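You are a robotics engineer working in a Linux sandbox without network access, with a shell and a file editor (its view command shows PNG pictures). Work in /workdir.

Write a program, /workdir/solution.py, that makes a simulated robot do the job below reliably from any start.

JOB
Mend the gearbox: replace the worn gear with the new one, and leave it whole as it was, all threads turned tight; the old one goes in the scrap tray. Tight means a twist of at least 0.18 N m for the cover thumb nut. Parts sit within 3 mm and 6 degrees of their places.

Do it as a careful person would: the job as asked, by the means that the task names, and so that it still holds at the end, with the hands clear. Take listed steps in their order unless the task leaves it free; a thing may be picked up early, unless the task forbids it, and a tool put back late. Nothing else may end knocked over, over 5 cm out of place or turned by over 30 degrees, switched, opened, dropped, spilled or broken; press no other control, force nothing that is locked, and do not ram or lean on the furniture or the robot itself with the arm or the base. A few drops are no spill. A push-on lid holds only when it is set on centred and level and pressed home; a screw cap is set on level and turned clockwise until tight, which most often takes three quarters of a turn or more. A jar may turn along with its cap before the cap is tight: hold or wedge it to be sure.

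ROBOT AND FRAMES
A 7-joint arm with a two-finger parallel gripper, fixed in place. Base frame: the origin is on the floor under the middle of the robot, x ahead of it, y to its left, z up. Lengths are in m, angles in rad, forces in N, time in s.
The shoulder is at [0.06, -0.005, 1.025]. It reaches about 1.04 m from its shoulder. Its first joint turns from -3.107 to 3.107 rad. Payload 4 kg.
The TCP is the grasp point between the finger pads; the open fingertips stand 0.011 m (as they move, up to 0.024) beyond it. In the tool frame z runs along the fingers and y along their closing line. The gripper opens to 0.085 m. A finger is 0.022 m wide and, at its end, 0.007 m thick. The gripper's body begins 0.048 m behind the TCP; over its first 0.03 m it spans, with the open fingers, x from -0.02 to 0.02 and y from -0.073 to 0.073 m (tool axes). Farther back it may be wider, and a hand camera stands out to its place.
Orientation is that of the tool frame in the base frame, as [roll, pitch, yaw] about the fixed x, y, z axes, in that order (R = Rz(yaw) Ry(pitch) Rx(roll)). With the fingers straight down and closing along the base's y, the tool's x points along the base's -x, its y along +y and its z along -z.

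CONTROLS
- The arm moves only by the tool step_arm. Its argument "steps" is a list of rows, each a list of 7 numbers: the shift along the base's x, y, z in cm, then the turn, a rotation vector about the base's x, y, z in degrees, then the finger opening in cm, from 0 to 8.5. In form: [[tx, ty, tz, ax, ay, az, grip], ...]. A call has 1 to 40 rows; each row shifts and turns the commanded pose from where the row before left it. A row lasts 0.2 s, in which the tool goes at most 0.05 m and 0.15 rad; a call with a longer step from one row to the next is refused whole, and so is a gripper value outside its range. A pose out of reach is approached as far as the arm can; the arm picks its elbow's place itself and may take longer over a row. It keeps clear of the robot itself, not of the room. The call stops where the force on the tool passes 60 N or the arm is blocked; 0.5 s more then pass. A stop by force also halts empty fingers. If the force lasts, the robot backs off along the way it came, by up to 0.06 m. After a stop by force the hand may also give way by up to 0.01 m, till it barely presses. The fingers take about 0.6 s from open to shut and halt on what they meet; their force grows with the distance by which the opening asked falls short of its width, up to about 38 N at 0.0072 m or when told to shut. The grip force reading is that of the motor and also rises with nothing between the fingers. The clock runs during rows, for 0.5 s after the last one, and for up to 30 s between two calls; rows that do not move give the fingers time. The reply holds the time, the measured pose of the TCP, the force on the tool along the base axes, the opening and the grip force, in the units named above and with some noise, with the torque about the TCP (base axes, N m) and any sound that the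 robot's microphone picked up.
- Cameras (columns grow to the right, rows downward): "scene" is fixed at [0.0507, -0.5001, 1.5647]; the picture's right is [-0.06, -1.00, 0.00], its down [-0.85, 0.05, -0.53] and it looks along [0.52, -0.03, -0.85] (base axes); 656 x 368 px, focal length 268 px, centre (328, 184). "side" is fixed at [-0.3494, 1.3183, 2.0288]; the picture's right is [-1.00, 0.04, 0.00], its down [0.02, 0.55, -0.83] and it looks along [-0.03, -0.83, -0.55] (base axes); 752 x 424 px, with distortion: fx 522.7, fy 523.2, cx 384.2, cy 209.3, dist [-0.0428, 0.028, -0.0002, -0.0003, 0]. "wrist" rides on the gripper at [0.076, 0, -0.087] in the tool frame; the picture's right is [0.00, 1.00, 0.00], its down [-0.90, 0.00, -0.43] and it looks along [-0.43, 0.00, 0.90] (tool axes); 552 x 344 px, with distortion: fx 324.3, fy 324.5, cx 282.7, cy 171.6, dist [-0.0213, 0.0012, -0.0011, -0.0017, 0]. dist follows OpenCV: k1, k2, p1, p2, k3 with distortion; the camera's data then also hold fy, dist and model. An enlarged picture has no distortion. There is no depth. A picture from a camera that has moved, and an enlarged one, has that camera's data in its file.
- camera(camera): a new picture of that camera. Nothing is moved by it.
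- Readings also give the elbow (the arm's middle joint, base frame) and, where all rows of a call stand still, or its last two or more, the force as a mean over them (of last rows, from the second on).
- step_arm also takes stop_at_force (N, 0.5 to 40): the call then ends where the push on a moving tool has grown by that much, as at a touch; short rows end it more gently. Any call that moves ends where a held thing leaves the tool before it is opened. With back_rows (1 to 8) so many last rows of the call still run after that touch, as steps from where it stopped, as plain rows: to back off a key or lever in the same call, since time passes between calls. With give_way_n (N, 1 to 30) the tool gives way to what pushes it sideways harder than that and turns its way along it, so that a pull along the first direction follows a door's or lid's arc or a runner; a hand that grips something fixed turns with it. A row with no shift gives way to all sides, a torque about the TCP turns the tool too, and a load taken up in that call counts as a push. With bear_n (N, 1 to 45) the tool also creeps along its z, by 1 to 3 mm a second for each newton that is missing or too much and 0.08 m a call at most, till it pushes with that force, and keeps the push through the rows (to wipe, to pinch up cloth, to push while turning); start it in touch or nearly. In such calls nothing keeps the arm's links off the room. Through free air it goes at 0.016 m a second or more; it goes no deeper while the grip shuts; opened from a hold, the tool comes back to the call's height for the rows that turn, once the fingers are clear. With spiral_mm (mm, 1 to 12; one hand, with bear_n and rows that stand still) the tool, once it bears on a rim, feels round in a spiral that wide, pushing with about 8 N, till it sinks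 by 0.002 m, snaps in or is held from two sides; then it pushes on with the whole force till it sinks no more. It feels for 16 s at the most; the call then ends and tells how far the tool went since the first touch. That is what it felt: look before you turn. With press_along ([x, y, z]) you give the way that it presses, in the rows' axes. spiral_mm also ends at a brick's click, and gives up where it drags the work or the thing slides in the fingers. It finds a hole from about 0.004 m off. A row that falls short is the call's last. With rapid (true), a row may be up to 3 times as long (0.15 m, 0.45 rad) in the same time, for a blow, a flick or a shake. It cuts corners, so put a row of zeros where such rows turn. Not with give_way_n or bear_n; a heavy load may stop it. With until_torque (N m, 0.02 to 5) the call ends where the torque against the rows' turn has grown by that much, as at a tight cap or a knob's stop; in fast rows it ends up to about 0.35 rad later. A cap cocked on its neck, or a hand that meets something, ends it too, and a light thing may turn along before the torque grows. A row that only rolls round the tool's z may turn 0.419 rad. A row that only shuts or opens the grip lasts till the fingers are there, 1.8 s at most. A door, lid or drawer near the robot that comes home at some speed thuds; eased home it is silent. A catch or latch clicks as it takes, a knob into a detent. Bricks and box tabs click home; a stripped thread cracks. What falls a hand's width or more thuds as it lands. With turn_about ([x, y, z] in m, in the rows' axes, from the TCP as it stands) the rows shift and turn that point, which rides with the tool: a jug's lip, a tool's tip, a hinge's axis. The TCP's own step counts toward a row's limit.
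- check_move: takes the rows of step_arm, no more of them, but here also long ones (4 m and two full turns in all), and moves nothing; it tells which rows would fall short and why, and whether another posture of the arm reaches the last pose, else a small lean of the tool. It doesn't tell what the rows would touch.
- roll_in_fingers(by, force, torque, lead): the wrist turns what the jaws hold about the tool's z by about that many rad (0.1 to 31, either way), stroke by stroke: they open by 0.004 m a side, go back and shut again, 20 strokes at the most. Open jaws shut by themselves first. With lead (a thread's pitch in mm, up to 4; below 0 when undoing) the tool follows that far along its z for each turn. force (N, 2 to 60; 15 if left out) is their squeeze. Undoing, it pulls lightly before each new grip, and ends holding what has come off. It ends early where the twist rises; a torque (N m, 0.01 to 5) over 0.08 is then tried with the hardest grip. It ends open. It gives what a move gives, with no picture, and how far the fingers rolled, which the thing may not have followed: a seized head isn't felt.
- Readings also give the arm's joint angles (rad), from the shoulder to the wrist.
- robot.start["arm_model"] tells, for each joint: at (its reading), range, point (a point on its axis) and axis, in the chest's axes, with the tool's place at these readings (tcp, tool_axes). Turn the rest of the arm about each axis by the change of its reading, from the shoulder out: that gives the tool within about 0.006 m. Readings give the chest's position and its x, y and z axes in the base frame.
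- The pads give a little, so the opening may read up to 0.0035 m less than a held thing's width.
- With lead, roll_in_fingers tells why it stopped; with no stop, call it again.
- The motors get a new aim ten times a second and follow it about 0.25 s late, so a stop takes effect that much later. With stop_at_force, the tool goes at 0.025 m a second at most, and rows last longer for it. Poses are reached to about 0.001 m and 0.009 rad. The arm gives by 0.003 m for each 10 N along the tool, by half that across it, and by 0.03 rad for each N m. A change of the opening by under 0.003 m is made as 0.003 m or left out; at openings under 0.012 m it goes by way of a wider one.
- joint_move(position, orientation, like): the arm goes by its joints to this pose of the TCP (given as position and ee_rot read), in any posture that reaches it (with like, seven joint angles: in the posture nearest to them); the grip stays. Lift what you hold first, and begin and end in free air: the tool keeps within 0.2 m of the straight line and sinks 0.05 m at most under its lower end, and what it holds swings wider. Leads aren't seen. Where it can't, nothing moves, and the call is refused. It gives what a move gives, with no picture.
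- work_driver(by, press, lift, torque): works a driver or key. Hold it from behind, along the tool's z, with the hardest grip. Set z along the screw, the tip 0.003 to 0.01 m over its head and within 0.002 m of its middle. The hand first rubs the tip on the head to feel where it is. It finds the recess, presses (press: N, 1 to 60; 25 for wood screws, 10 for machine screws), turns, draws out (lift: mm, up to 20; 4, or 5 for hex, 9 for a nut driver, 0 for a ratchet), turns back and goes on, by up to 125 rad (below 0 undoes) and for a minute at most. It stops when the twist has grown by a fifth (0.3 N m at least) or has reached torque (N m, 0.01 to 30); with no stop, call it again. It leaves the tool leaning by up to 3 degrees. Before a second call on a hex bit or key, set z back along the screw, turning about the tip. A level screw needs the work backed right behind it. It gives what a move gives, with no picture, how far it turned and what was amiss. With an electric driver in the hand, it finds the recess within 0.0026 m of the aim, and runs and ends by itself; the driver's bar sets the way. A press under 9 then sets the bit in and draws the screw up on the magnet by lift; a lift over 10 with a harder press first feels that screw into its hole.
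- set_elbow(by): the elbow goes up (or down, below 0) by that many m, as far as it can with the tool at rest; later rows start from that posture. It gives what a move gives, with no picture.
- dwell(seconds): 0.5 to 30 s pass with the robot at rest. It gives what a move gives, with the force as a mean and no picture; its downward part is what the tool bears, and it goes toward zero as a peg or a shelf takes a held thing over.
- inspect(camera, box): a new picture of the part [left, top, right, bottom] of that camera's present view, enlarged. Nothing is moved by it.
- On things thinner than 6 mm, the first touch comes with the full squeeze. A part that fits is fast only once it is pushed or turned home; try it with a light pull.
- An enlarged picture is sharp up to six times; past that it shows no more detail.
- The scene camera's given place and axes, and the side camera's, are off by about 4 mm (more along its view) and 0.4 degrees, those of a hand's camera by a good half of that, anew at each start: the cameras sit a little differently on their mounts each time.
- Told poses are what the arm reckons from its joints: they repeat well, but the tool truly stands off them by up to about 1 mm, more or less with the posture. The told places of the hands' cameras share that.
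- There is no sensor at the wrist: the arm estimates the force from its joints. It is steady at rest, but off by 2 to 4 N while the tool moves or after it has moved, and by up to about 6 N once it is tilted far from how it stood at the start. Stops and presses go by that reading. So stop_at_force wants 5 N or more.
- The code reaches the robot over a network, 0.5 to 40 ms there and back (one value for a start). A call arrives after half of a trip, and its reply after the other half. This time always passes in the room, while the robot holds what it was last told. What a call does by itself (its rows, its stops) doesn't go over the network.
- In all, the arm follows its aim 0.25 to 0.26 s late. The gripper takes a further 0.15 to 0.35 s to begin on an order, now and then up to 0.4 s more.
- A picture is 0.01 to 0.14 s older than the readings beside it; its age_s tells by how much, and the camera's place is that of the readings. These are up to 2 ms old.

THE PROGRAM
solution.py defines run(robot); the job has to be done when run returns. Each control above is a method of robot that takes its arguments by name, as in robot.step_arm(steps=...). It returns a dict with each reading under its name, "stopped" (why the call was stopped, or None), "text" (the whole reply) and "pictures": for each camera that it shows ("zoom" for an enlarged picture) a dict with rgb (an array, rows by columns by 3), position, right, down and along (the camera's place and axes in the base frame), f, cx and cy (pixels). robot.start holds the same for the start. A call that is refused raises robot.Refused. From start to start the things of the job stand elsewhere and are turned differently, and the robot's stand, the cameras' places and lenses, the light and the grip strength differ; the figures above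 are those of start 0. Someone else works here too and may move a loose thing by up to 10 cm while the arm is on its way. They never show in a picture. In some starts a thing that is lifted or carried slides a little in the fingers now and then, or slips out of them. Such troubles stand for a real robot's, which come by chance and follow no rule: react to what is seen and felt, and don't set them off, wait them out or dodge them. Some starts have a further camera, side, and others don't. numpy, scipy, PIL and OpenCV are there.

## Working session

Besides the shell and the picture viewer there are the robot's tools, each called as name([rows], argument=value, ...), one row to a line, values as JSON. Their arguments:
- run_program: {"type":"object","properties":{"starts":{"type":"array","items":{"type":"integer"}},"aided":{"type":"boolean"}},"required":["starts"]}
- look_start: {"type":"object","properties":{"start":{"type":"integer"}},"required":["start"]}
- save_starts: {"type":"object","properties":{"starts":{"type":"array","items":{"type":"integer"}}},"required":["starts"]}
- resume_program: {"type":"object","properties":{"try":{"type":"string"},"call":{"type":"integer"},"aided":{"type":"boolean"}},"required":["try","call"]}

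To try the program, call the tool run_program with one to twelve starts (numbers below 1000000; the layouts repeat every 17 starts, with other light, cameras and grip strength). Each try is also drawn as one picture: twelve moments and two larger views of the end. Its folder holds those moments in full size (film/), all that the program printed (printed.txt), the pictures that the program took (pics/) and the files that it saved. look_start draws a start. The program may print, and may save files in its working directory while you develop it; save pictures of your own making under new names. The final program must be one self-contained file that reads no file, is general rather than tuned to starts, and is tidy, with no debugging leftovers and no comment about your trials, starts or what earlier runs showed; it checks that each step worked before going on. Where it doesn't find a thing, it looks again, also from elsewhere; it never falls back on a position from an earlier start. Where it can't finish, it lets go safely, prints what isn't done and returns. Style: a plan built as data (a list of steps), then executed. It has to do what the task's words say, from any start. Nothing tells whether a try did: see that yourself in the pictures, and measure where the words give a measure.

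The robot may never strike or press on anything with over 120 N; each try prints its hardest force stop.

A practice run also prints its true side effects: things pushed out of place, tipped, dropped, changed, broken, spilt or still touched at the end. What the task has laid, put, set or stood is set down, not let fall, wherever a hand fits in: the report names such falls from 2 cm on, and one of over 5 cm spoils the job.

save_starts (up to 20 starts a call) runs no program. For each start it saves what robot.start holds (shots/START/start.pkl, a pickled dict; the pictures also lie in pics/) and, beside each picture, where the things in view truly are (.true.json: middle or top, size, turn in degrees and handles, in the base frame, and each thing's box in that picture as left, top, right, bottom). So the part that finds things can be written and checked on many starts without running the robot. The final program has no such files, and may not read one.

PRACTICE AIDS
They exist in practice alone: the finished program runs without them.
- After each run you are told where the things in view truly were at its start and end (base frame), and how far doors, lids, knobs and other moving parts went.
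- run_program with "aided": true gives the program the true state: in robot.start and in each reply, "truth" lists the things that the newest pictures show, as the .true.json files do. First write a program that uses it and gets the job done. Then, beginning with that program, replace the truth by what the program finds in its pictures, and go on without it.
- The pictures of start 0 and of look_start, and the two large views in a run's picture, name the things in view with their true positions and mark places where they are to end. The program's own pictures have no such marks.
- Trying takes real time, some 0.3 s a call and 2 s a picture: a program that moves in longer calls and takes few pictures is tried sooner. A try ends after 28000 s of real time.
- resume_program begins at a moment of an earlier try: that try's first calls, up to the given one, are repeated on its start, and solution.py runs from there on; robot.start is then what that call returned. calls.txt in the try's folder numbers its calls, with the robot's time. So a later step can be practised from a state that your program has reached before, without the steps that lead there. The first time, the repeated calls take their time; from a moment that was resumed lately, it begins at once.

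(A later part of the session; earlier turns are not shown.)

run_program(starts=[1,2,3,5,8,14], aided=true)

```text
start 1: the program ran to its end; ended at 42 s after 36 calls; force stops 0; side effects: none; picture: runs/019_start1/film.png
truly, at the start (base frame, m): ice cream churn middle [0.495, -0.441, 0.827], turned -135.0 degrees; new gear middle [0.651, -0.173, 0.764], turned -132.0 degrees; green double gear middle [0.46, -0.477, 0.877], turned -135.0 degrees; brass drive pinion middle [0.499, -0.486, 0.897], turned -135.0 degrees; clear gear cover middle [0.49, -0.44, 0.907], turned -135.0 degrees; orange spacer collar middle [0.499, -0.486, 0.907], turned -135.0 degrees; red churn crank middle [0.523, -0.462, 0.934], turned -135.0 degrees; cover thumb nut middle [0.53, -0.389, 0.909], turned -135.0 degrees; cover thumb nut middle [0.433, -0.427, 0.909], turned -135.0 degrees; black crank cap middle [0.5, -0.486, 0.933], turned -135.0 degrees; worn gear middle [0.495, -0.441, 0.874], turned -135.0 degrees; icream scrap top [0.269, -0.591, 0.752], turned -136.0 degrees
truly, at the end (base frame, m): ice cream churn middle [0.495, -0.441, 0.827], turned -135.0 degrees; new gear middle [0.651, -0.173, 0.764], turned -132.0 degrees; green double gear middle [0.46, -0.477, 0.877], turned -139.0 degrees; brass drive pinion middle [0.499, -0.487, 0.897], turned -124.0 degrees; clear gear cover middle [0.49, -0.44, 0.907], turned -135.0 degrees; orange spacer collar middle [0.499, -0.487, 0.907], turned -135.0 degrees; red churn crank middle [0.519, -0.458, 0.934], turned -124.0 degrees; cover thumb nut middle [0.53, -0.389, 0.909], turned -135.0 degrees; cover thumb nut middle [0.433, -0.427, 0.909], turned -135.0 degrees; black crank cap middle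 [0.5, -0.486, 0.933], turned -136.0 degrees; worn gear middle [0.495, -0.441, 0.874], turned -135.0 degrees; icream scrap top [0.269, -0.591, 0.752], turned -136.0 degrees; churn leaflet middle [0.693, -0.639, 0.881], turned -135.0 degrees; scrap tray middle [0.269, -0.591, 0.756], turned -136.0 degrees; blue spares tray middle [0.658, -0.179, 0.756], turned -132.0 degrees
2 t 24.9  []
pull [ 28.5  35.  972.6] [-0.4  0.1  0.6] [ 0.05 -0.28  0.13] F [1.3, -0.7, 1.1] T [-0.04, 0.03, -0.13] o 0.0209 32.7 t 25.6  ['pop']
pull [ 28.5  34.9 974.9] [-0.5  0.2 -0.1] [ 0.05 -0.28  0.13] F [1.9, -0.8, -0.5] T [0.0, 0.14, -0.13] o 0.0209 32.8 t 26.4  []
pull [ 28.5  35.  978.6] [-0.4  0.1  0.6] [ 0.05 -0.28  0.13] F [0.8, -0.7, -0.9] T [0.04, -0.01, -0.15] o 0.0209 33.3 t 27.1  []
pull [ 28.4  35.2 980.7] [-0.2  0.  -0.3] [ 0.05 -0.28  0.13] F [0.2, -0.3, -0.9] T [-0.05, -0.06, -0.11] o 0.0209 33.1 t 27.8  []
pull [ 28.4  35.1 983.9] [-0.2  0.1 -0.1] [ 0.05 -0.28  0.13] F [1.2, -0.7, -1.7] T [0.03, 0.09, -0.07] o 0.0209 33.0 t 28.5  []
pull [ 28.4  35.1 987.1] [-0.2  0.1  0.1] [ 0.05 -0.28  0.13] F [1.1, -0.4, -1.8] T [-0.09, 0.19, -0.02] o 0.0209 32.5 t 29.2  []
   truth ice cream churn [  0.   0. 827.] -135.0 0 [0.748, 0.906]
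   truth brass drive pinion [ 29.   34.6 897. ] -124.0 2 [0.862, 0.932]
   truth red churn crank [ -5.7  28.3 932. ] -124.0 8 [0.905, 0.959]
   truth black crank cap [ 28.3  35.4 969. ] -135.0 2 [0.96, 0.977]
touch [ 28.2  35.1 952. ] [0. 0. 0.] [0. 0. 0.] F [1.6, -1.2, 1.9] T [0.06, 0.12, 0.0] o 0.0209 32.9 t 32.6 stopped in row 13: the force on the tool changed by as much  []
bear 12 [ 29.   35.5 951.8] [0. 0. 0.] [0. 0. 0.] F [0.3, -0.1, 12.4] T [0.12, 0.2, -0.06] o 0.0209 33.4 t 34.7  []
   truth brass drive pinion [ 29.7  35.4 897. ] -124.0 1 [0.862, 0.932]
   truth red churn crank [ -4.2  29.7 933. ] -124.0 6 [0.906, 0.959]
   truth black crank cap [ 29.   36.1 934. ] -135.0 2 [0.925, 0.942]
bear 25 [ 28.8  35.4 950.7] [0. 0. 0.] [0. 0. 0.] F [-3.2, 2.1, 24.9] T [0.2, 0.25, 0.0] o 0.0209 32.3 t 36.9  ['snap']
   truth brass drive pinion [ 29.7  35.4 897. ] -124.0 2 [0.861, 0.932]
   truth red churn crank [ -4.2  29.7 934. ] -124.0 3 [0.911, 0.958]
   truth black crank cap [ 29.   36.1 932. ] -136.0 2 [0.924, 0.941]
bear 40 [ 28.8  35.6 947.1] [0. 0. 0.] [0. 0. 0.] F [-5.3, 3.5, 39.6] T [0.46, 0.21, -0.02] o 0.0211 32.7 t 39.0  []
   truth brass drive pinion [ 29.7  35.4 897. ] -124.0 2 [0.861, 0.932]
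   truth red churn crank [ -4.2  29.7 935. ] -125.0 2 [0.912, 0.958]
   truth black crank cap [ 29.   36.1 932. ] -136.0 2 [0.924, 0.941]
   truth ice cream churn [  0.   0. 827.] -135.0 0 [0.748, 0.906]
   truth brass drive pinion [ 29.7  35.4 897. ] -124.0 2 [0.861, 0.932]
   truth red churn crank [ -4.9  29.  934. ] -124.0 3 [0.91, 0.958]
   truth black crank cap [ 28.3  35.4 933. ] -136.0 2 [0.924, 0.941]

start 2: the program ran to its end; ended at 40 s after 36 calls; force stops 0; side effects: none; picture: runs/019_start2/film.png
truly, at the start (base frame, m): ice cream churn middle [0.424, -0.512, 0.827], turned -135.0 degrees; new gear middle [0.556, -0.27, 0.764], turned -148.0 degrees; green double gear middle [0.389, -0.547, 0.877], turned -135.0 degrees; brass drive pinion middle [0.428, -0.557, 0.897], turned -135.0 degrees; clear gear cover middle [0.419, -0.511, 0.907], turned -135.0 degrees; orange spacer collar middle [0.429, -0.557, 0.907], turned -135.0 degrees; red churn crank middle [0.453, -0.533, 0.934], turned -135.0 degrees; cover thumb nut middle [0.46, -0.46, 0.909], turned -135.0 degrees; cover thumb nut middle [0.362, -0.498, 0.909], turned -135.0 degrees; black crank cap middle [0.429, -0.556, 0.933], turned -135.0 degrees; worn gear middle [0.424, -0.512, 0.874], turned -135.0 degrees; icream scrap top [0.131, -0.686, 0.752], turned -139.0 degrees; blue spares tray middle [0.561, -0.278, 0.756], turned -148.0 degrees
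truly, at the end (base frame, m): ice cream churn middle [0.424, -0.512, 0.827], turned -135.0 degrees; new gear middle [0.556, -0.27, 0.764], turned -148.0 degrees; green double gear middle [0.389, -0.547, 0.877], turned -135.0 degrees; brass drive pinion middle [0.428, -0.557, 0.897], turned -135.0 degrees; clear gear cover middle [0.419, -0.511, 0.907], turned -135.0 degrees; orange spacer collar middle [0.428, -0.557, 0.907], turned -135.0 degrees; red churn crank middle [0.453, -0.533, 0.934], turned -135.0 degrees; cover thumb nut middle [0.46, -0.46, 0.909], turned -135.0 degrees; cover thumb nut middle [0.362, -0.498, 0.909], turned -135.0 degrees; black crank cap middle [0.429, -0.556, 0.933], turned -135.0 degrees; worn gear middle [0.424, -0.512, 0.874], turned -135.0 degrees; icream scrap top [0.131, -0.686, 0.752], turned -139.0 degrees; churn leaflet middle [0.622, -0.71, 0.881], turned -135.0 degrees; blue spares tray middle [0.561, -0.278, 0.756], turned -148.0 degrees; scrap tray middle [0.131, -0.686, 0.756], turned -139.0 degrees
] F [-2.0, 1.0, 0.1] T [-0.12, -0.34, -0.13] o 0.0209 41.4 t 22.7  []
pull [ 27.   34.6 971.4] [ 0.5  0.4 -0.6] [0.05 0.05 0.12] F [-1.3, 0.0, -0.6] T [0.09, -0.27, -0.13] o 0.0209 41.7 t 23.4  []
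pull [ 27.3  34.5 974.5] [ 0.2  0.3 -0.5] [0.05 0.05 0.12] F [-0.5, -0.3, -0.7] T [0.18, -0.14, -0.21] o 0.0209 42.0 t 24.1  []
pull [ 27.5  34.6 977.2] [ 0.1  0.1 -0.8] [0.05 0.05 0.12] F [-1.2, 1.5, 0.0] T [-0.16, -0.15, -0.21] o 0.0209 42.2 t 24.8  []
pull [ 27.4  34.6 980.6] [ 0.2  0.1 -0.4] [0.09 0.09 0.12] F [-2.1, 1.5, 0.0] T [-0.19, -0.29, -0.11] o 0.0209 41.9 t 25.5  []
pull [ 27.3  34.5 984.2] [0.2 0.3 0.2] [0.05 0.05 0.12] F [0.4, 0.4, 0.4] T [-0.07, 0.11, -0.21] o 0.0209 41.6 t 26.2  []
pull [ 27.4  34.4 987. ] [ 0.1  0.3 -0. ] [0.05 0.05 0.12] F [-1.5, 0.6, -0.2] T [-0.02, -0.02, -0.04] o 0.0209 41.6 t 26.9  []
   truth ice cream churn [  0.   0. 827.] -135.0 0 [0.748, 0.906]
   truth brass drive pinion [ 29.   34.6 897. ] -135.0 2 [0.862, 0.932]
   truth red churn crank [ -6.4  34.6 932. ] -135.0 7 [0.905, 0.959]
   truth black crank cap [ 27.6  34.6 969. ] -135.0 2 [0.961, 0.977]
touch [ 27.7  34.5 951.6] [-0.1  0.   1.6] [-0.04 -0.04  0.12] F [-0.7, -0.6, 1.5] T [0.19, 0.03, -0.23] o 0.0209 41.9 t 30.1  []
bear 12 [ 28.1  35.1 951.1] [0. 0. 0.] [0. 0. 0.] F [-2.0, -0.4, 12.0] T [0.15, -0.05, -0.28] o 0.0209 41.4 t 32.2  []
   truth brass drive pinion [ 29.7  35.4 897. ] -135.0 1 [0.862, 0.932]
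   truth red churn crank [ -5.7  35.4 933. ] -135.0 6 [0.907, 0.959]
   truth black crank cap [ 28.3  35.4 933. ] -135.0 2 [0.925, 0.942]
bear 25 [ 28.4  35.8 950.2] [0. 0. 0.] [0. 0. 0.] F [-4.9, 3.8, 25.3] T [0.21, -0.09, -0.28] o 0.0209 42.2 t 34.3  ['snap']
   truth brass drive pinion [ 29.7  35.4 897. ] -135.0 1 [0.862, 0.932]
   truth red churn crank [ -4.2  35.4 934. ] -135.0 3 [0.911, 0.958]
   truth black crank cap [ 29.   36.1 932. ] -135.0 2 [0.924, 0.941]
bear 40 [ 28.7  35.1 948.1] [0. 0. 0.] [0. 0. 0.] F [-5.3, 5.9, 40.5] T [0.17, 0.36, -0.28] o 0.0209 41.3 t 36.4  []
   truth brass drive pinion [ 29.7  35.4 897. ] -135.0 1 [0.862, 0.932]
   truth red churn crank [ -3.5  36.1 935. ] -135.0 1 [0.913, 0.957]
   truth black crank cap [ 29.   36.1 932. ] -135.0 2 [0.924, 0.941]
   truth ice cream churn [  0.   0. 827.] -135.0 0 [0.748, 0.906]
   truth brass drive pinion [ 29.   34.6 897. ] -135.0 2 [0.862, 0.932]
   truth red churn crank [ -5.7  35.4 934. ] -135.0 3 [0.91, 0.958]
   truth black crank cap [ 27.6  34.6 933. ] -135.0 2 [0.924, 0.941]

start 3: the program ran to its end; ended at 43 s after 36 calls; force stops 0; side effects: none; picture: runs/019_start3/film.png
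truly, at the start (base frame, m): ice cream churn middle [0.424, -0.512, 0.827], turned -135.0 degrees; new gear middle [0.603, -0.226, 0.764], turned -129.0 degrees; green double gear middle [0.389, -0.547, 0.877], turned -135.0 degrees; brass drive pinion middle [0.428, -0.557, 0.897], turned -135.0 degrees; clear gear cover middle [0.419, -0.511, 0.907], turned -135.0 degrees; orange spacer collar middle [0.429, -0.557, 0.907], turned -135.0 degrees; red churn crank middle [0.453, -0.533, 0.934], turned -135.0 degrees; cover thumb nut middle [0.46, -0.46, 0.909], turned -135.0 degrees; cover thumb nut middle [0.362, -0.498, 0.909], turned -135.0 degrees; black crank cap middle [0.429, -0.556, 0.933], turned -135.0 degrees; worn gear middle [0.424, -0.512, 0.874], turned -135.0 degrees; icream scrap top [0.183, -0.657, 0.752], turned -152.0 degrees
truly, at the end (base frame, m): ice cream churn middle [0.424, -0.512, 0.827], turned -135.0 degrees; new gear middle [0.603, -0.226, 0.764], turned -129.0 degrees; green double gear middle [0.389, -0.548, 0.877], turned -139.0 degrees; brass drive pinion middle [0.428, -0.557, 0.897], turned -124.0 degrees; clear gear cover middle [0.419, -0.511, 0.907], turned -135.0 degrees; orange spacer collar middle [0.428, -0.557, 0.907], turned -135.0 degrees; red churn crank middle [0.447, -0.528, 0.934], turned -124.0 degrees; cover thumb nut middle [0.46, -0.46, 0.909], turned -135.0 degrees; cover thumb nut middle [0.362, -0.498, 0.909], turned -135.0 degrees; black crank cap middle [0.429, -0.556, 0.933], turned -119.0 degrees; worn gear middle [0.424, -0.512, 0.874], turned -135.0 degrees; icream scrap top [0.183, -0.657, 0.752], turned -152.0 degrees; churn leaflet middle [0.622, -0.71, 0.881], turned -135.0 degrees; scrap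 tray middle [0.183, -0.657, 0.756], turned -152.0 degrees; blue spares tray middle [0.611, -0.233, 0.756], turned -129.0 degrees
pull [ 27.4  34.4 972. ] [-0.   0.3  0. ] [-0.21 -0.05  0.15] F [-1.0, -1.5, -2.1] T [0.16, -0.26, -0.05] o 0.0207 30.5 t 25.7  ['pop']
pull [ 27.6  34.3 974.8] [-0.2  0.2 -0.2] [-0.21 -0.05  0.15] F [-1.0, -0.2, -1.6] T [-0.04, -0.19, -0.13] o 0.0207 30.9 t 26.4  []
pull [ 27.5  34.3 978.3] [-0.1  0.3  0.3] [-0.21 -0.05  0.15] F [-1.5, -0.7, -1.5] T [0.16, -0.14, -0.1] o 0.0207 30.9 t 27.1  []
pull [ 27.7  34.6 981.1] [-0.  -0.1  0.1] [-0.21 -0.05  0.15] F [-1.8, 0.2, -2.3] T [-0.09, -0.24, -0.12] o 0.0207 30.7 t 27.9  []
pull [ 27.8  34.4 983.9] [-0.2 -0.  -0.1] [-0.21 -0.05  0.15] F [-2.6, -0.2, -3.2] T [0.0, -0.4, -0.02] o 0.0207 30.9 t 28.6  []
pull [ 27.4  34.2 987.2] [-0.1  0.4  0.2] [-0.21 -0.05  0.15] F [-2.0, -1.2, -2.1] T [0.2, -0.34, -0.03] o 0.0207 30.7 t 29.3  []
   truth ice cream churn [  0.   0. 827.] -135.0 0 [0.748, 0.906]
   truth brass drive pinion [ 29.   34.6 897. ] -128.0 2 [0.862, 0.932]
   truth red churn crank [ -5.7  29.7 932. ] -128.0 7 [0.905, 0.959]
   truth black crank cap [ 27.6  34.6 968. ] -119.0 2 [0.96, 0.977]
touch [ 27.7  34.2 952.5] [0. 0. 0.] [0. 0. 0.] F [-1.6, -1.3, 1.1] T [0.24, -0.22, 0.19] o 0.0207 30.6 t 32.7 stopped in row 13: the force on the tool changed by as much  []
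bear 12 [ 27.8  34.7 952.3] [0. 0. 0.] [0. 0. 0.] F [-2.8, -0.9, 11.9] T [0.12, -0.35, 0.04] o 0.0207 30.5 t 34.8  []
   truth brass drive pinion [ 29.   34.6 897. ] -124.0 2 [0.862, 0.932]
   truth red churn crank [ -4.9  27.6 932. ] -124.0 6 [0.906, 0.959]
   truth black crank cap [ 28.3  35.4 934. ] -119.0 2 [0.925, 0.942]
bear 25 [ 28.8  35.2 951.1] [0. 0. 0.] [0. 0. 0.] F [-4.8, 1.2, 24.2] T [0.27, -0.34, 0.01] o 0.0207 31.0 t 37.0  ['snap']
   truth brass drive pinion [ 29.7  35.4 897. ] -124.0 1 [0.862, 0.932]
   truth red churn crank [ -4.2  29.7 934. ] -125.0 2 [0.911, 0.958]
   truth black crank cap [ 29.   36.1 932. ] -119.0 1 [0.924, 0.941]
bear 40 [ 29.1  35.6 948. ] [0. 0. 0.] [0. 0. 0.] F [-7.3, 4.3, 40.3] T [0.51, 0.01, 0.05] o 0.0207 31.1 t 39.1  []
   truth brass drive pinion [ 29.7  35.4 897. ] -124.0 1 [0.862, 0.932]
   truth red churn crank [ -3.5  29.  935. ] -124.0 1 [0.912, 0.957]
   truth black crank cap [ 29.7  35.4 932. ] -119.0 1 [0.924, 0.941]
   truth ice cream churn [  0.   0. 827.] -135.0 0 [0.748, 0.906]
   truth brass drive pinion [ 29.   34.6 897. ] -124.0 2 [0.862, 0.932]
   truth red churn crank [ -4.9  27.6 934. ] -124.0 3 [0.91, 0.958]
   truth black crank cap [ 27.6  34.6 933. ] -119.0 2 [0.924, 0.941]

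start 5: the program ran to its end; ended at 42 s after 36 calls; force stops 0; side effects: none; picture: runs/019_start5/film.png
truly, at the start (base frame, m): ice cream churn middle [0.53, -0.477, 0.827], turned -135.0 degrees; new gear middle [0.661, -0.219, 0.764], turned -133.0 degrees; green double gear middle [0.495, -0.512, 0.877], turned -135.0 degrees; brass drive pinion middle [0.534, -0.522, 0.897], turned -135.0 degrees; clear gear cover middle [0.525, -0.476, 0.907], turned -135.0 degrees; orange spacer collar middle [0.535, -0.521, 0.907], turned -135.0 degrees; red churn crank middle [0.559, -0.497, 0.934], turned -135.0 degrees; cover thumb nut middle [0.566, -0.424, 0.909], turned -135.0 degrees; cover thumb nut middle [0.468, -0.462, 0.909], turned -135.0 degrees; black crank cap middle [0.535, -0.521, 0.933], turned -135.0 degrees; worn gear middle [0.53, -0.477, 0.874], turned -135.0 degrees; icream scrap top [0.272, -0.64, 0.752], turned -139.0 degrees
truly, at the end (base frame, m): ice cream churn middle [0.531, -0.477, 0.827], turned -135.0 degrees; new gear middle [0.661, -0.219, 0.764], turned -133.0 degrees; green double gear middle [0.495, -0.512, 0.877], turned -117.0 degrees; brass drive pinion middle [0.535, -0.523, 0.897], turned -169.0 degrees; clear gear cover middle [0.526, -0.476, 0.907], turned -135.0 degrees; orange spacer collar middle [0.535, -0.523, 0.907], turned -138.0 degrees; red churn crank middle [0.57, -0.516, 0.932], turned -169.0 degrees; cover thumb nut middle [0.566, -0.425, 0.909], turned -135.0 degrees; cover thumb nut middle [0.469, -0.462, 0.909], turned -135.0 degrees; black crank cap middle [0.488, -0.525, 0.909], turned 10.0 degrees; worn gear middle [0.531, -0.477, 0.874], turned -142.0 degrees;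 icream scrap top [0.272, -0.64, 0.752], turned -139.0 degrees; churn leaflet middle [0.728, -0.674, 0.881], turned -135.0 degrees; scrap tray middle [0.272, -0.64, 0.756], turned -139.0 degrees; blue spares tray middle [0.669, -0.226, 0.756], turned -133.0 degrees
.02 -0.19  0.22] F [-0.9, 0.2, -0.5] T [-0.1, -0.07, 0.05] o 0.0 21.9 t 23.6  []
pull [ 11.   12.7 971.1] [-3.7 27.2 -0.9] [-0.02 -0.19  0.22] F [-0.9, 0.9, -0.2] T [-0.21, -0.07, 0.0] o 0.0 22.2 t 24.4  []
pull [ 11.   12.7 974.1] [-3.7 27.2 -0.9] [-0.02 -0.19  0.22] F [-0.6, 0.6, -0.4] T [-0.07, -0.02, -0.02] o 0.0 21.7 t 25.1  []
pull [ 11.   12.9 977.4] [-3.5 27.1 -0.6] [-0.02 -0.19  0.22] F [-0.9, -0.2, -0.9] T [-0.06, -0.04, 0.1] o 0.0 22.4 t 25.8  []
pull [ 11.2  13.  980.4] [-3.6 26.9 -0.6] [-0.02 -0.19  0.22] F [-1.0, 0.2, -0.4] T [-0.1, -0.14, 0.0] o 0.0 21.9 t 26.5  []
pull [ 11.2  13.1 983.3] [-3.6 26.8 -0.7] [-0.02 -0.19  0.22] F [-1.0, 0.3, -0.2] T [-0.11, -0.13, 0.01] o 0.0 22.1 t 27.2  []
pull [ 11.2  13.2 986.5] [-3.5 26.8 -0.5] [-0.02 -0.19  0.22] F [-1.0, 0.2, -1.3] T [-0.12, -0.05, 0.02] o 0.0 22.0 t 28.0  []
   truth ice cream churn [  0.   0. 827.] -135.0 0 [0.748, 0.906]
   truth brass drive pinion [ 29.   34.6 897. ] -130.0 2 [0.862, 0.932]
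   truth red churn crank [ -5.7  31.1 934. ] -130.0 3 [0.91, 0.958]
   truth black crank cap [ 28.3  33.9 933. ] -129.0 2 [0.924, 0.941]
touch [ 11.   12.7 949.5] [-3.7 27.3 -0.5] [-0.02 -0.19  0.22] F [-0.8, -0.5, 2.0] T [0.01, 0.08, 0.04] o 0.0 22.2 t 31.1  []
bear 12 [ 10.8  13.5 940.5] [0. 0. 0.] [0. 0. 0.] F [-3.0, 0.8, 11.2] T [0.15, -0.14, -0.08] o 0.0 21.8 t 33.2  []
   truth brass drive pinion [ 29.   34.6 897. ] -130.0 2 [0.862, 0.932]
   truth red churn crank [ -5.7  32.5 934. ] -130.0 3 [0.91, 0.958]
   truth black crank cap [ 27.6  34.6 933. ] -130.0 2 [0.924, 0.941]
bear 25 [ 10.3  14.2 939.5] [0. 0. 0.] [0. 0. 0.] F [-6.5, 4.8, 25.6] T [-0.05, -0.1, -0.08] o 0.0 21.9 t 35.4  ['pop']
   truth brass drive pinion [ 29.   34.6 897. ] -131.0 2 [0.861, 0.932]
   truth red churn crank [ -7.1  32.5 932. ] -131.0 9 [0.903, 0.96]
   truth black crank cap [ 27.6  36.1 934. ] -129.0 3 [0.925, 0.943]
bear 40 [ 10.1  14.6 939.1] [0. 0. 0.] [0. 0. 0.] F [-9.0, 8.6, 39.8] T [-0.17, -0.07, -0.17] o 0.0 22.1 t 37.5  []
   truth brass drive pinion [ 29.   36.1 897. ] -131.0 2 [0.861, 0.933]
   truth red churn crank [ -6.4  33.2 931. ] -132.0 10 [0.902, 0.96]
   truth black crank cap [ 27.6  36.1 934. ] -130.0 4 [0.925, 0.943]
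   truth ice cream churn [ -0.7   0.7 827. ] -135.0 0 [0.748, 0.906]
   truth brass drive pinion [ 29.   36.1 897. ] -169.0 2 [0.862, 0.932]
   truth red churn crank [ -0.7  55.9 932. ] -169.0 8 [0.904, 0.959]
   truth black crank cap [ 63.6   4.2 909. ] 10.0 180 [0.901, 0.917]

start 8: the program ran to its end; ended at 40 s after 36 calls; force stops 0; side effects: none; picture: runs/019_start8/film.png
truly, at the start (base frame, m): ice cream churn middle [0.354, -0.441, 0.827], turned -135.0 degrees; new gear middle [0.505, -0.174, 0.764], turned -152.0 degrees; green double gear middle [0.318, -0.477, 0.877], turned -135.0 degrees; brass drive pinion middle [0.357, -0.486, 0.897], turned -135.0 degrees; clear gear cover middle [0.349, -0.441, 0.907], turned -135.0 degrees; orange spacer collar middle [0.358, -0.486, 0.907], turned -135.0 degrees; red churn crank middle [0.382, -0.462, 0.934], turned -135.0 degrees; cover thumb nut middle [0.389, -0.389, 0.909], turned -135.0 degrees; cover thumb nut middle [0.291, -0.427, 0.909], turned -135.0 degrees; black crank cap middle [0.358, -0.486, 0.933], turned -135.0 degrees; worn gear middle [0.354, -0.441, 0.874], turned -135.0 degrees; icream scrap top [0.102, -0.611, 0.752], turned -138.0 degrees
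truly, at the end (base frame, m): ice cream churn middle [0.354, -0.441, 0.827], turned -135.0 degrees; new gear middle [0.505, -0.174, 0.764], turned -152.0 degrees; green double gear middle [0.318, -0.477, 0.877], turned -135.0 degrees; brass drive pinion middle [0.357, -0.486, 0.897], turned -135.0 degrees; clear gear cover middle [0.349, -0.441, 0.907], turned -135.0 degrees; orange spacer collar middle [0.357, -0.486, 0.907], turned -135.0 degrees; red churn crank middle [0.381, -0.461, 0.934], turned -135.0 degrees; cover thumb nut middle [0.389, -0.389, 0.909], turned -135.0 degrees; cover thumb nut middle [0.291, -0.427, 0.909], turned -135.0 degrees; black crank cap middle [0.358, -0.485, 0.933], turned -135.0 degrees; worn gear middle [0.354, -0.441, 0.874], turned -135.0 degrees; icream scrap top [0.102, -0.611, 0.752], turned -138.0 degrees; churn leaflet middle [0.551, -0.639, 0.881], turned -135.0 degrees; scrap tray middle [0.102, -0.611, 0.756], turned -138.0 degrees; blue spares tray middle [0.509, -0.182, 0.756], turned -152.0 degrees
8 t 22.7  []
pull [ 28.8  34.6 972.1] [0.1 0.2 0.1] [-0.16  0.16  0.21] F [-1.2, -0.7, 0.1] T [0.04, -0.21, 0.07] o 0.0208 40.9 t 23.4  ['pop']
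pull [ 28.6  34.4 974.5] [ 0.1  0.4 -0.5] [-0.16  0.16  0.21] F [-1.3, -1.6, 0.0] T [0.14, -0.23, -0.03] o 0.0208 41.2 t 24.2  []
pull [ 28.6  34.3 978.1] [0.  0.5 0.1] [-0.16  0.16  0.21] F [-0.2, -2.5, 0.7] T [0.27, -0.09, -0.09] o 0.0208 41.1 t 24.9  []
pull [ 28.5  34.3 981.3] [0.1 0.6 0.3] [-0.16  0.16  0.21] F [1.3, -2.2, -0.6] T [0.18, 0.11, -0.03] o 0.0208 40.6 t 25.6  []
pull [ 28.7  34.5 983.6] [ 0.1  0.3 -0.4] [-0.16  0.16  0.21] F [0.7, -2.2, -0.1] T [0.25, 0.04, -0.06] o 0.0208 40.5 t 26.3  []
pull [ 28.5  34.2 986.9] [ 0.   0.7 -0.1] [-0.16  0.16  0.21] F [0.6, -2.1, -0.3] T [0.24, 0.02, -0.04] o 0.0208 41.3 t 27.0  []
   truth ice cream churn [  0.   0. 827.] -135.0 0 [0.748, 0.906]
   truth brass drive pinion [ 29.7  33.9 897. ] -135.0 2 [0.862, 0.932]
   truth red churn crank [ -5.7  33.9 932. ] -135.0 7 [0.906, 0.959]
   truth black crank cap [ 28.3  33.9 969. ] -135.0 2 [0.961, 0.977]
touch [ 29.2  34.9 951.8] [0. 0. 0.] [0. 0. 0.] F [0.3, -0.8, 1.5] T [0.11, -0.02, -0.06] o 0.0208 40.9 t 30.4 stopped in row 13: the force on the tool changed by as much  []
bear 12 [ 29.3  35.4 951.4] [0. 0. 0.] [0. 0. 0.] F [-0.4, -0.8, 12.0] T [0.16, -0.03, -0.08] o 0.0208 40.9 t 32.5  []
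   truth brass drive pinion [ 30.4  34.6 897. ] -135.0 1 [0.862, 0.932]
   truth red churn crank [ -4.9  34.6 933. ] -135.0 6 [0.907, 0.959]
   truth black crank cap [ 29.7  35.4 933. ] -135.0 2 [0.925, 0.942]
bear 25 [ 30.1  35.4 950.1] [0. 0. 0.] [0. 0. 0.] F [-2.9, 1.1, 24.5] T [0.43, 0.03, -0.07] o 0.0208 40.5 t 34.7  ['snap']
   truth brass drive pinion [ 30.4  34.6 897. ] -135.0 1 [0.862, 0.932]
   truth red churn crank [ -3.5  36.1 934. ] -135.0 2 [0.911, 0.958]
   truth black crank cap [ 29.7  35.4 932. ] -135.0 1 [0.924, 0.941]
bear 40 [ 30.2  35.4 947.8] [0. 0. 0.] [0. 0. 0.] F [-5.8, 3.9, 40.2] T [0.66, 0.22, -0.05] o 0.0208 41.0 t 36.8  []
   truth brass drive pinion [ 30.4  34.6 897. ] -135.0 1 [0.862, 0.932]
   truth red churn crank [ -3.5  34.6 935. ] -134.0 1 [0.913, 0.958]
   truth black crank cap [ 30.4  36.1 932. ] -135.0 1 [0.924, 0.941]
   truth ice cream churn [  0.   0. 827.] -135.0 0 [0.748, 0.906]
   truth brass drive pinion [ 29.7  33.9 897. ] -135.0 2 [0.862, 0.932]
   truth red churn crank [ -4.9  33.2 934. ] -135.0 3 [0.91, 0.958]
   truth black crank cap [ 28.3  33.9 933. ] -135.0 2 [0.924, 0.941]

start 14: the program ran to its end; ended at 41 s after 36 calls; force stops 0; side effects: none; picture: runs/019_start14/film.png
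truly, at the start (base frame, m): ice cream churn middle [0.389, -0.547, 0.827], turned -135.0 degrees; new gear middle [0.555, -0.261, 0.764], turned -144.0 degrees; green double gear middle [0.354, -0.583, 0.877], turned -135.0 degrees; brass drive pinion middle [0.393, -0.592, 0.897], turned -135.0 degrees; clear gear cover middle [0.384, -0.547, 0.907], turned -135.0 degrees; orange spacer collar middle [0.393, -0.592, 0.907], turned -135.0 degrees; red churn crank middle [0.417, -0.568, 0.934], turned -135.0 degrees; cover thumb nut middle [0.424, -0.495, 0.909], turned -135.0 degrees; cover thumb nut middle [0.327, -0.533, 0.909], turned -135.0 degrees; black crank cap middle [0.394, -0.592, 0.933], turned -135.0 degrees; worn gear middle [0.389, -0.547, 0.874], turned -135.0 degrees; icream scrap top [0.119, -0.707, 0.752], turned -109.0 degrees
truly, at the end (base frame, m): ice cream churn middle [0.389, -0.547, 0.827], turned -135.0 degrees; new gear middle [0.555, -0.261, 0.764], turned -144.0 degrees; green double gear middle [0.354, -0.583, 0.877], turned -135.0 degrees; brass drive pinion middle [0.393, -0.592, 0.897], turned -135.0 degrees; clear gear cover middle [0.384, -0.547, 0.907], turned -135.0 degrees; orange spacer collar middle [0.393, -0.592, 0.907], turned -136.0 degrees; red churn crank middle [0.417, -0.568, 0.934], turned -135.0 degrees; cover thumb nut middle [0.424, -0.495, 0.909], turned -135.0 degrees; cover thumb nut middle [0.327, -0.533, 0.909], turned -135.0 degrees; black crank cap middle [0.393, -0.591, 0.933], turned -135.0 degrees; worn gear middle [0.389, -0.547, 0.874], turned -135.0 degrees; icream scrap top [0.119, -0.707, 0.752], turned -109.0 degrees; churn leaflet middle [0.587, -0.745, 0.881], turned -135.0 degrees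; scrap tray middle [0.119, -0.707, 0.756], turned -109.0 degrees; blue spares tray middle [0.561, -0.269, 0.756], turned -144.0 degrees
9] F [-1.0, -0.3, 0.0] T [0.26, -0.22, -0.1] o 0.0209 33.0 t 23.9  []
pull [ 28.4  34.9 972.3] [-0.4  0.3  0.3] [-0.11 -0.14 -0.09] F [-0.8, -0.3, 0.9] T [0.03, -0.15, 0.01] o 0.0209 32.3 t 24.6  []
pull [ 28.1  35.1 974.9] [-0.1  0.3 -0.1] [-0.03 -0.06  0.02] F [-1.5, 0.1, 0.1] T [0.13, -0.28, 0.08] o 0.0209 33.1 t 25.4  []
pull [ 28.6  34.9 978.3] [-0.5  0.1  0.3] [-0.03 -0.06 -0.09] F [-0.6, 0.0, 0.2] T [0.03, -0.14, 0.0] o 0.0209 33.2 t 26.1  []
pull [ 28.4  35.3 980.9] [-0.1  0.  -0.1] [-0.03 -0.06  0.02] F [-0.6, 0.7, 0.6] T [0.09, -0.22, 0.0] o 0.0209 33.2 t 26.9  []
pull [ 28.2  35.  983.5] [-0.2  0.3 -0.5] [ 0.05 -0.14  0.02] F [0.0, -0.2, -0.5] T [0.26, -0.1, 0.02] o 0.0209 33.0 t 27.6  []
pull [ 27.9  35.1 987. ] [0.1 0.4 0. ] [-0.03 -0.06  0.02] F [-0.3, 0.0, 1.1] T [0.31, -0.04, -0.07] o 0.0209 32.6 t 28.3  []
   truth ice cream churn [  0.   0. 827.] -135.0 0 [0.748, 0.906]
   truth brass drive pinion [ 29.   34.6 897. ] -135.0 2 [0.862, 0.932]
   truth red churn crank [ -6.4  34.6 932. ] -135.0 7 [0.905, 0.959]
   truth black crank cap [ 27.6  34.6 969. ] -135.0 2 [0.961, 0.977]
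touch [ 28.6  35.2 951.7] [-0.3 -0.1  1.7] [-0.11 -0.14 -0.09] F [-0.7, -0.4, 3.4] T [0.24, 0.01, 0.05] o 0.0209 33.2 t 31.5  []
bear 12 [ 28.8  35.7 951.6] [0. 0. 0.] [0. 0. 0.] F [-1.1, 0.2, 11.6] T [0.24, -0.01, 0.17] o 0.0209 32.7 t 33.7  []
   truth brass drive pinion [ 29.7  35.4 897. ] -135.0 1 [0.862, 0.932]
   truth red churn crank [ -5.7  35.4 932. ] -135.0 6 [0.906, 0.959]
   truth black crank cap [ 28.3  35.4 934. ] -135.0 2 [0.925, 0.942]
bear 25 [ 29.8  35.9 949.5] [0. 0. 0.] [0. 0. 0.] F [-3.5, 1.9, 24.4] T [0.44, 0.14, 0.05] o 0.0211 32.2 t 35.9  ['snap']
   truth brass drive pinion [ 29.7  35.4 897. ] -135.0 1 [0.862, 0.932]
   truth red churn crank [ -3.5  36.1 934. ] -136.0 2 [0.911, 0.958]
   truth black crank cap [ 29.   36.1 932. ] -135.0 1 [0.924, 0.941]
bear 40 [ 29.7  35.8 947.3] [0. 0. 0.] [0. 0. 0.] F [-5.2, 6.1, 40.4] T [0.5, 0.15, -0.11] o 0.0211 32.9 t 38.1  []
   truth brass drive pinion [ 29.7  35.4 897. ] -135.0 1 [0.862, 0.932]
   truth red churn crank [ -2.8  35.4 935. ] -135.0 2 [0.913, 0.958]
   truth black crank cap [ 29.7  35.4 932. ] -135.0 1 [0.924, 0.941]
   truth ice cream churn [  0.   0. 827.] -135.0 0 [0.748, 0.906]
   truth brass drive pinion [ 29.   34.6 897. ] -135.0 2 [0.862, 0.932]
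   truth red churn crank [ -4.9  34.6 934. ] -135.0 3 [0.91, 0.958]
   truth black crank cap [ 28.3  33.9 933. ] -135.0 2 [0.924, 0.941]
```

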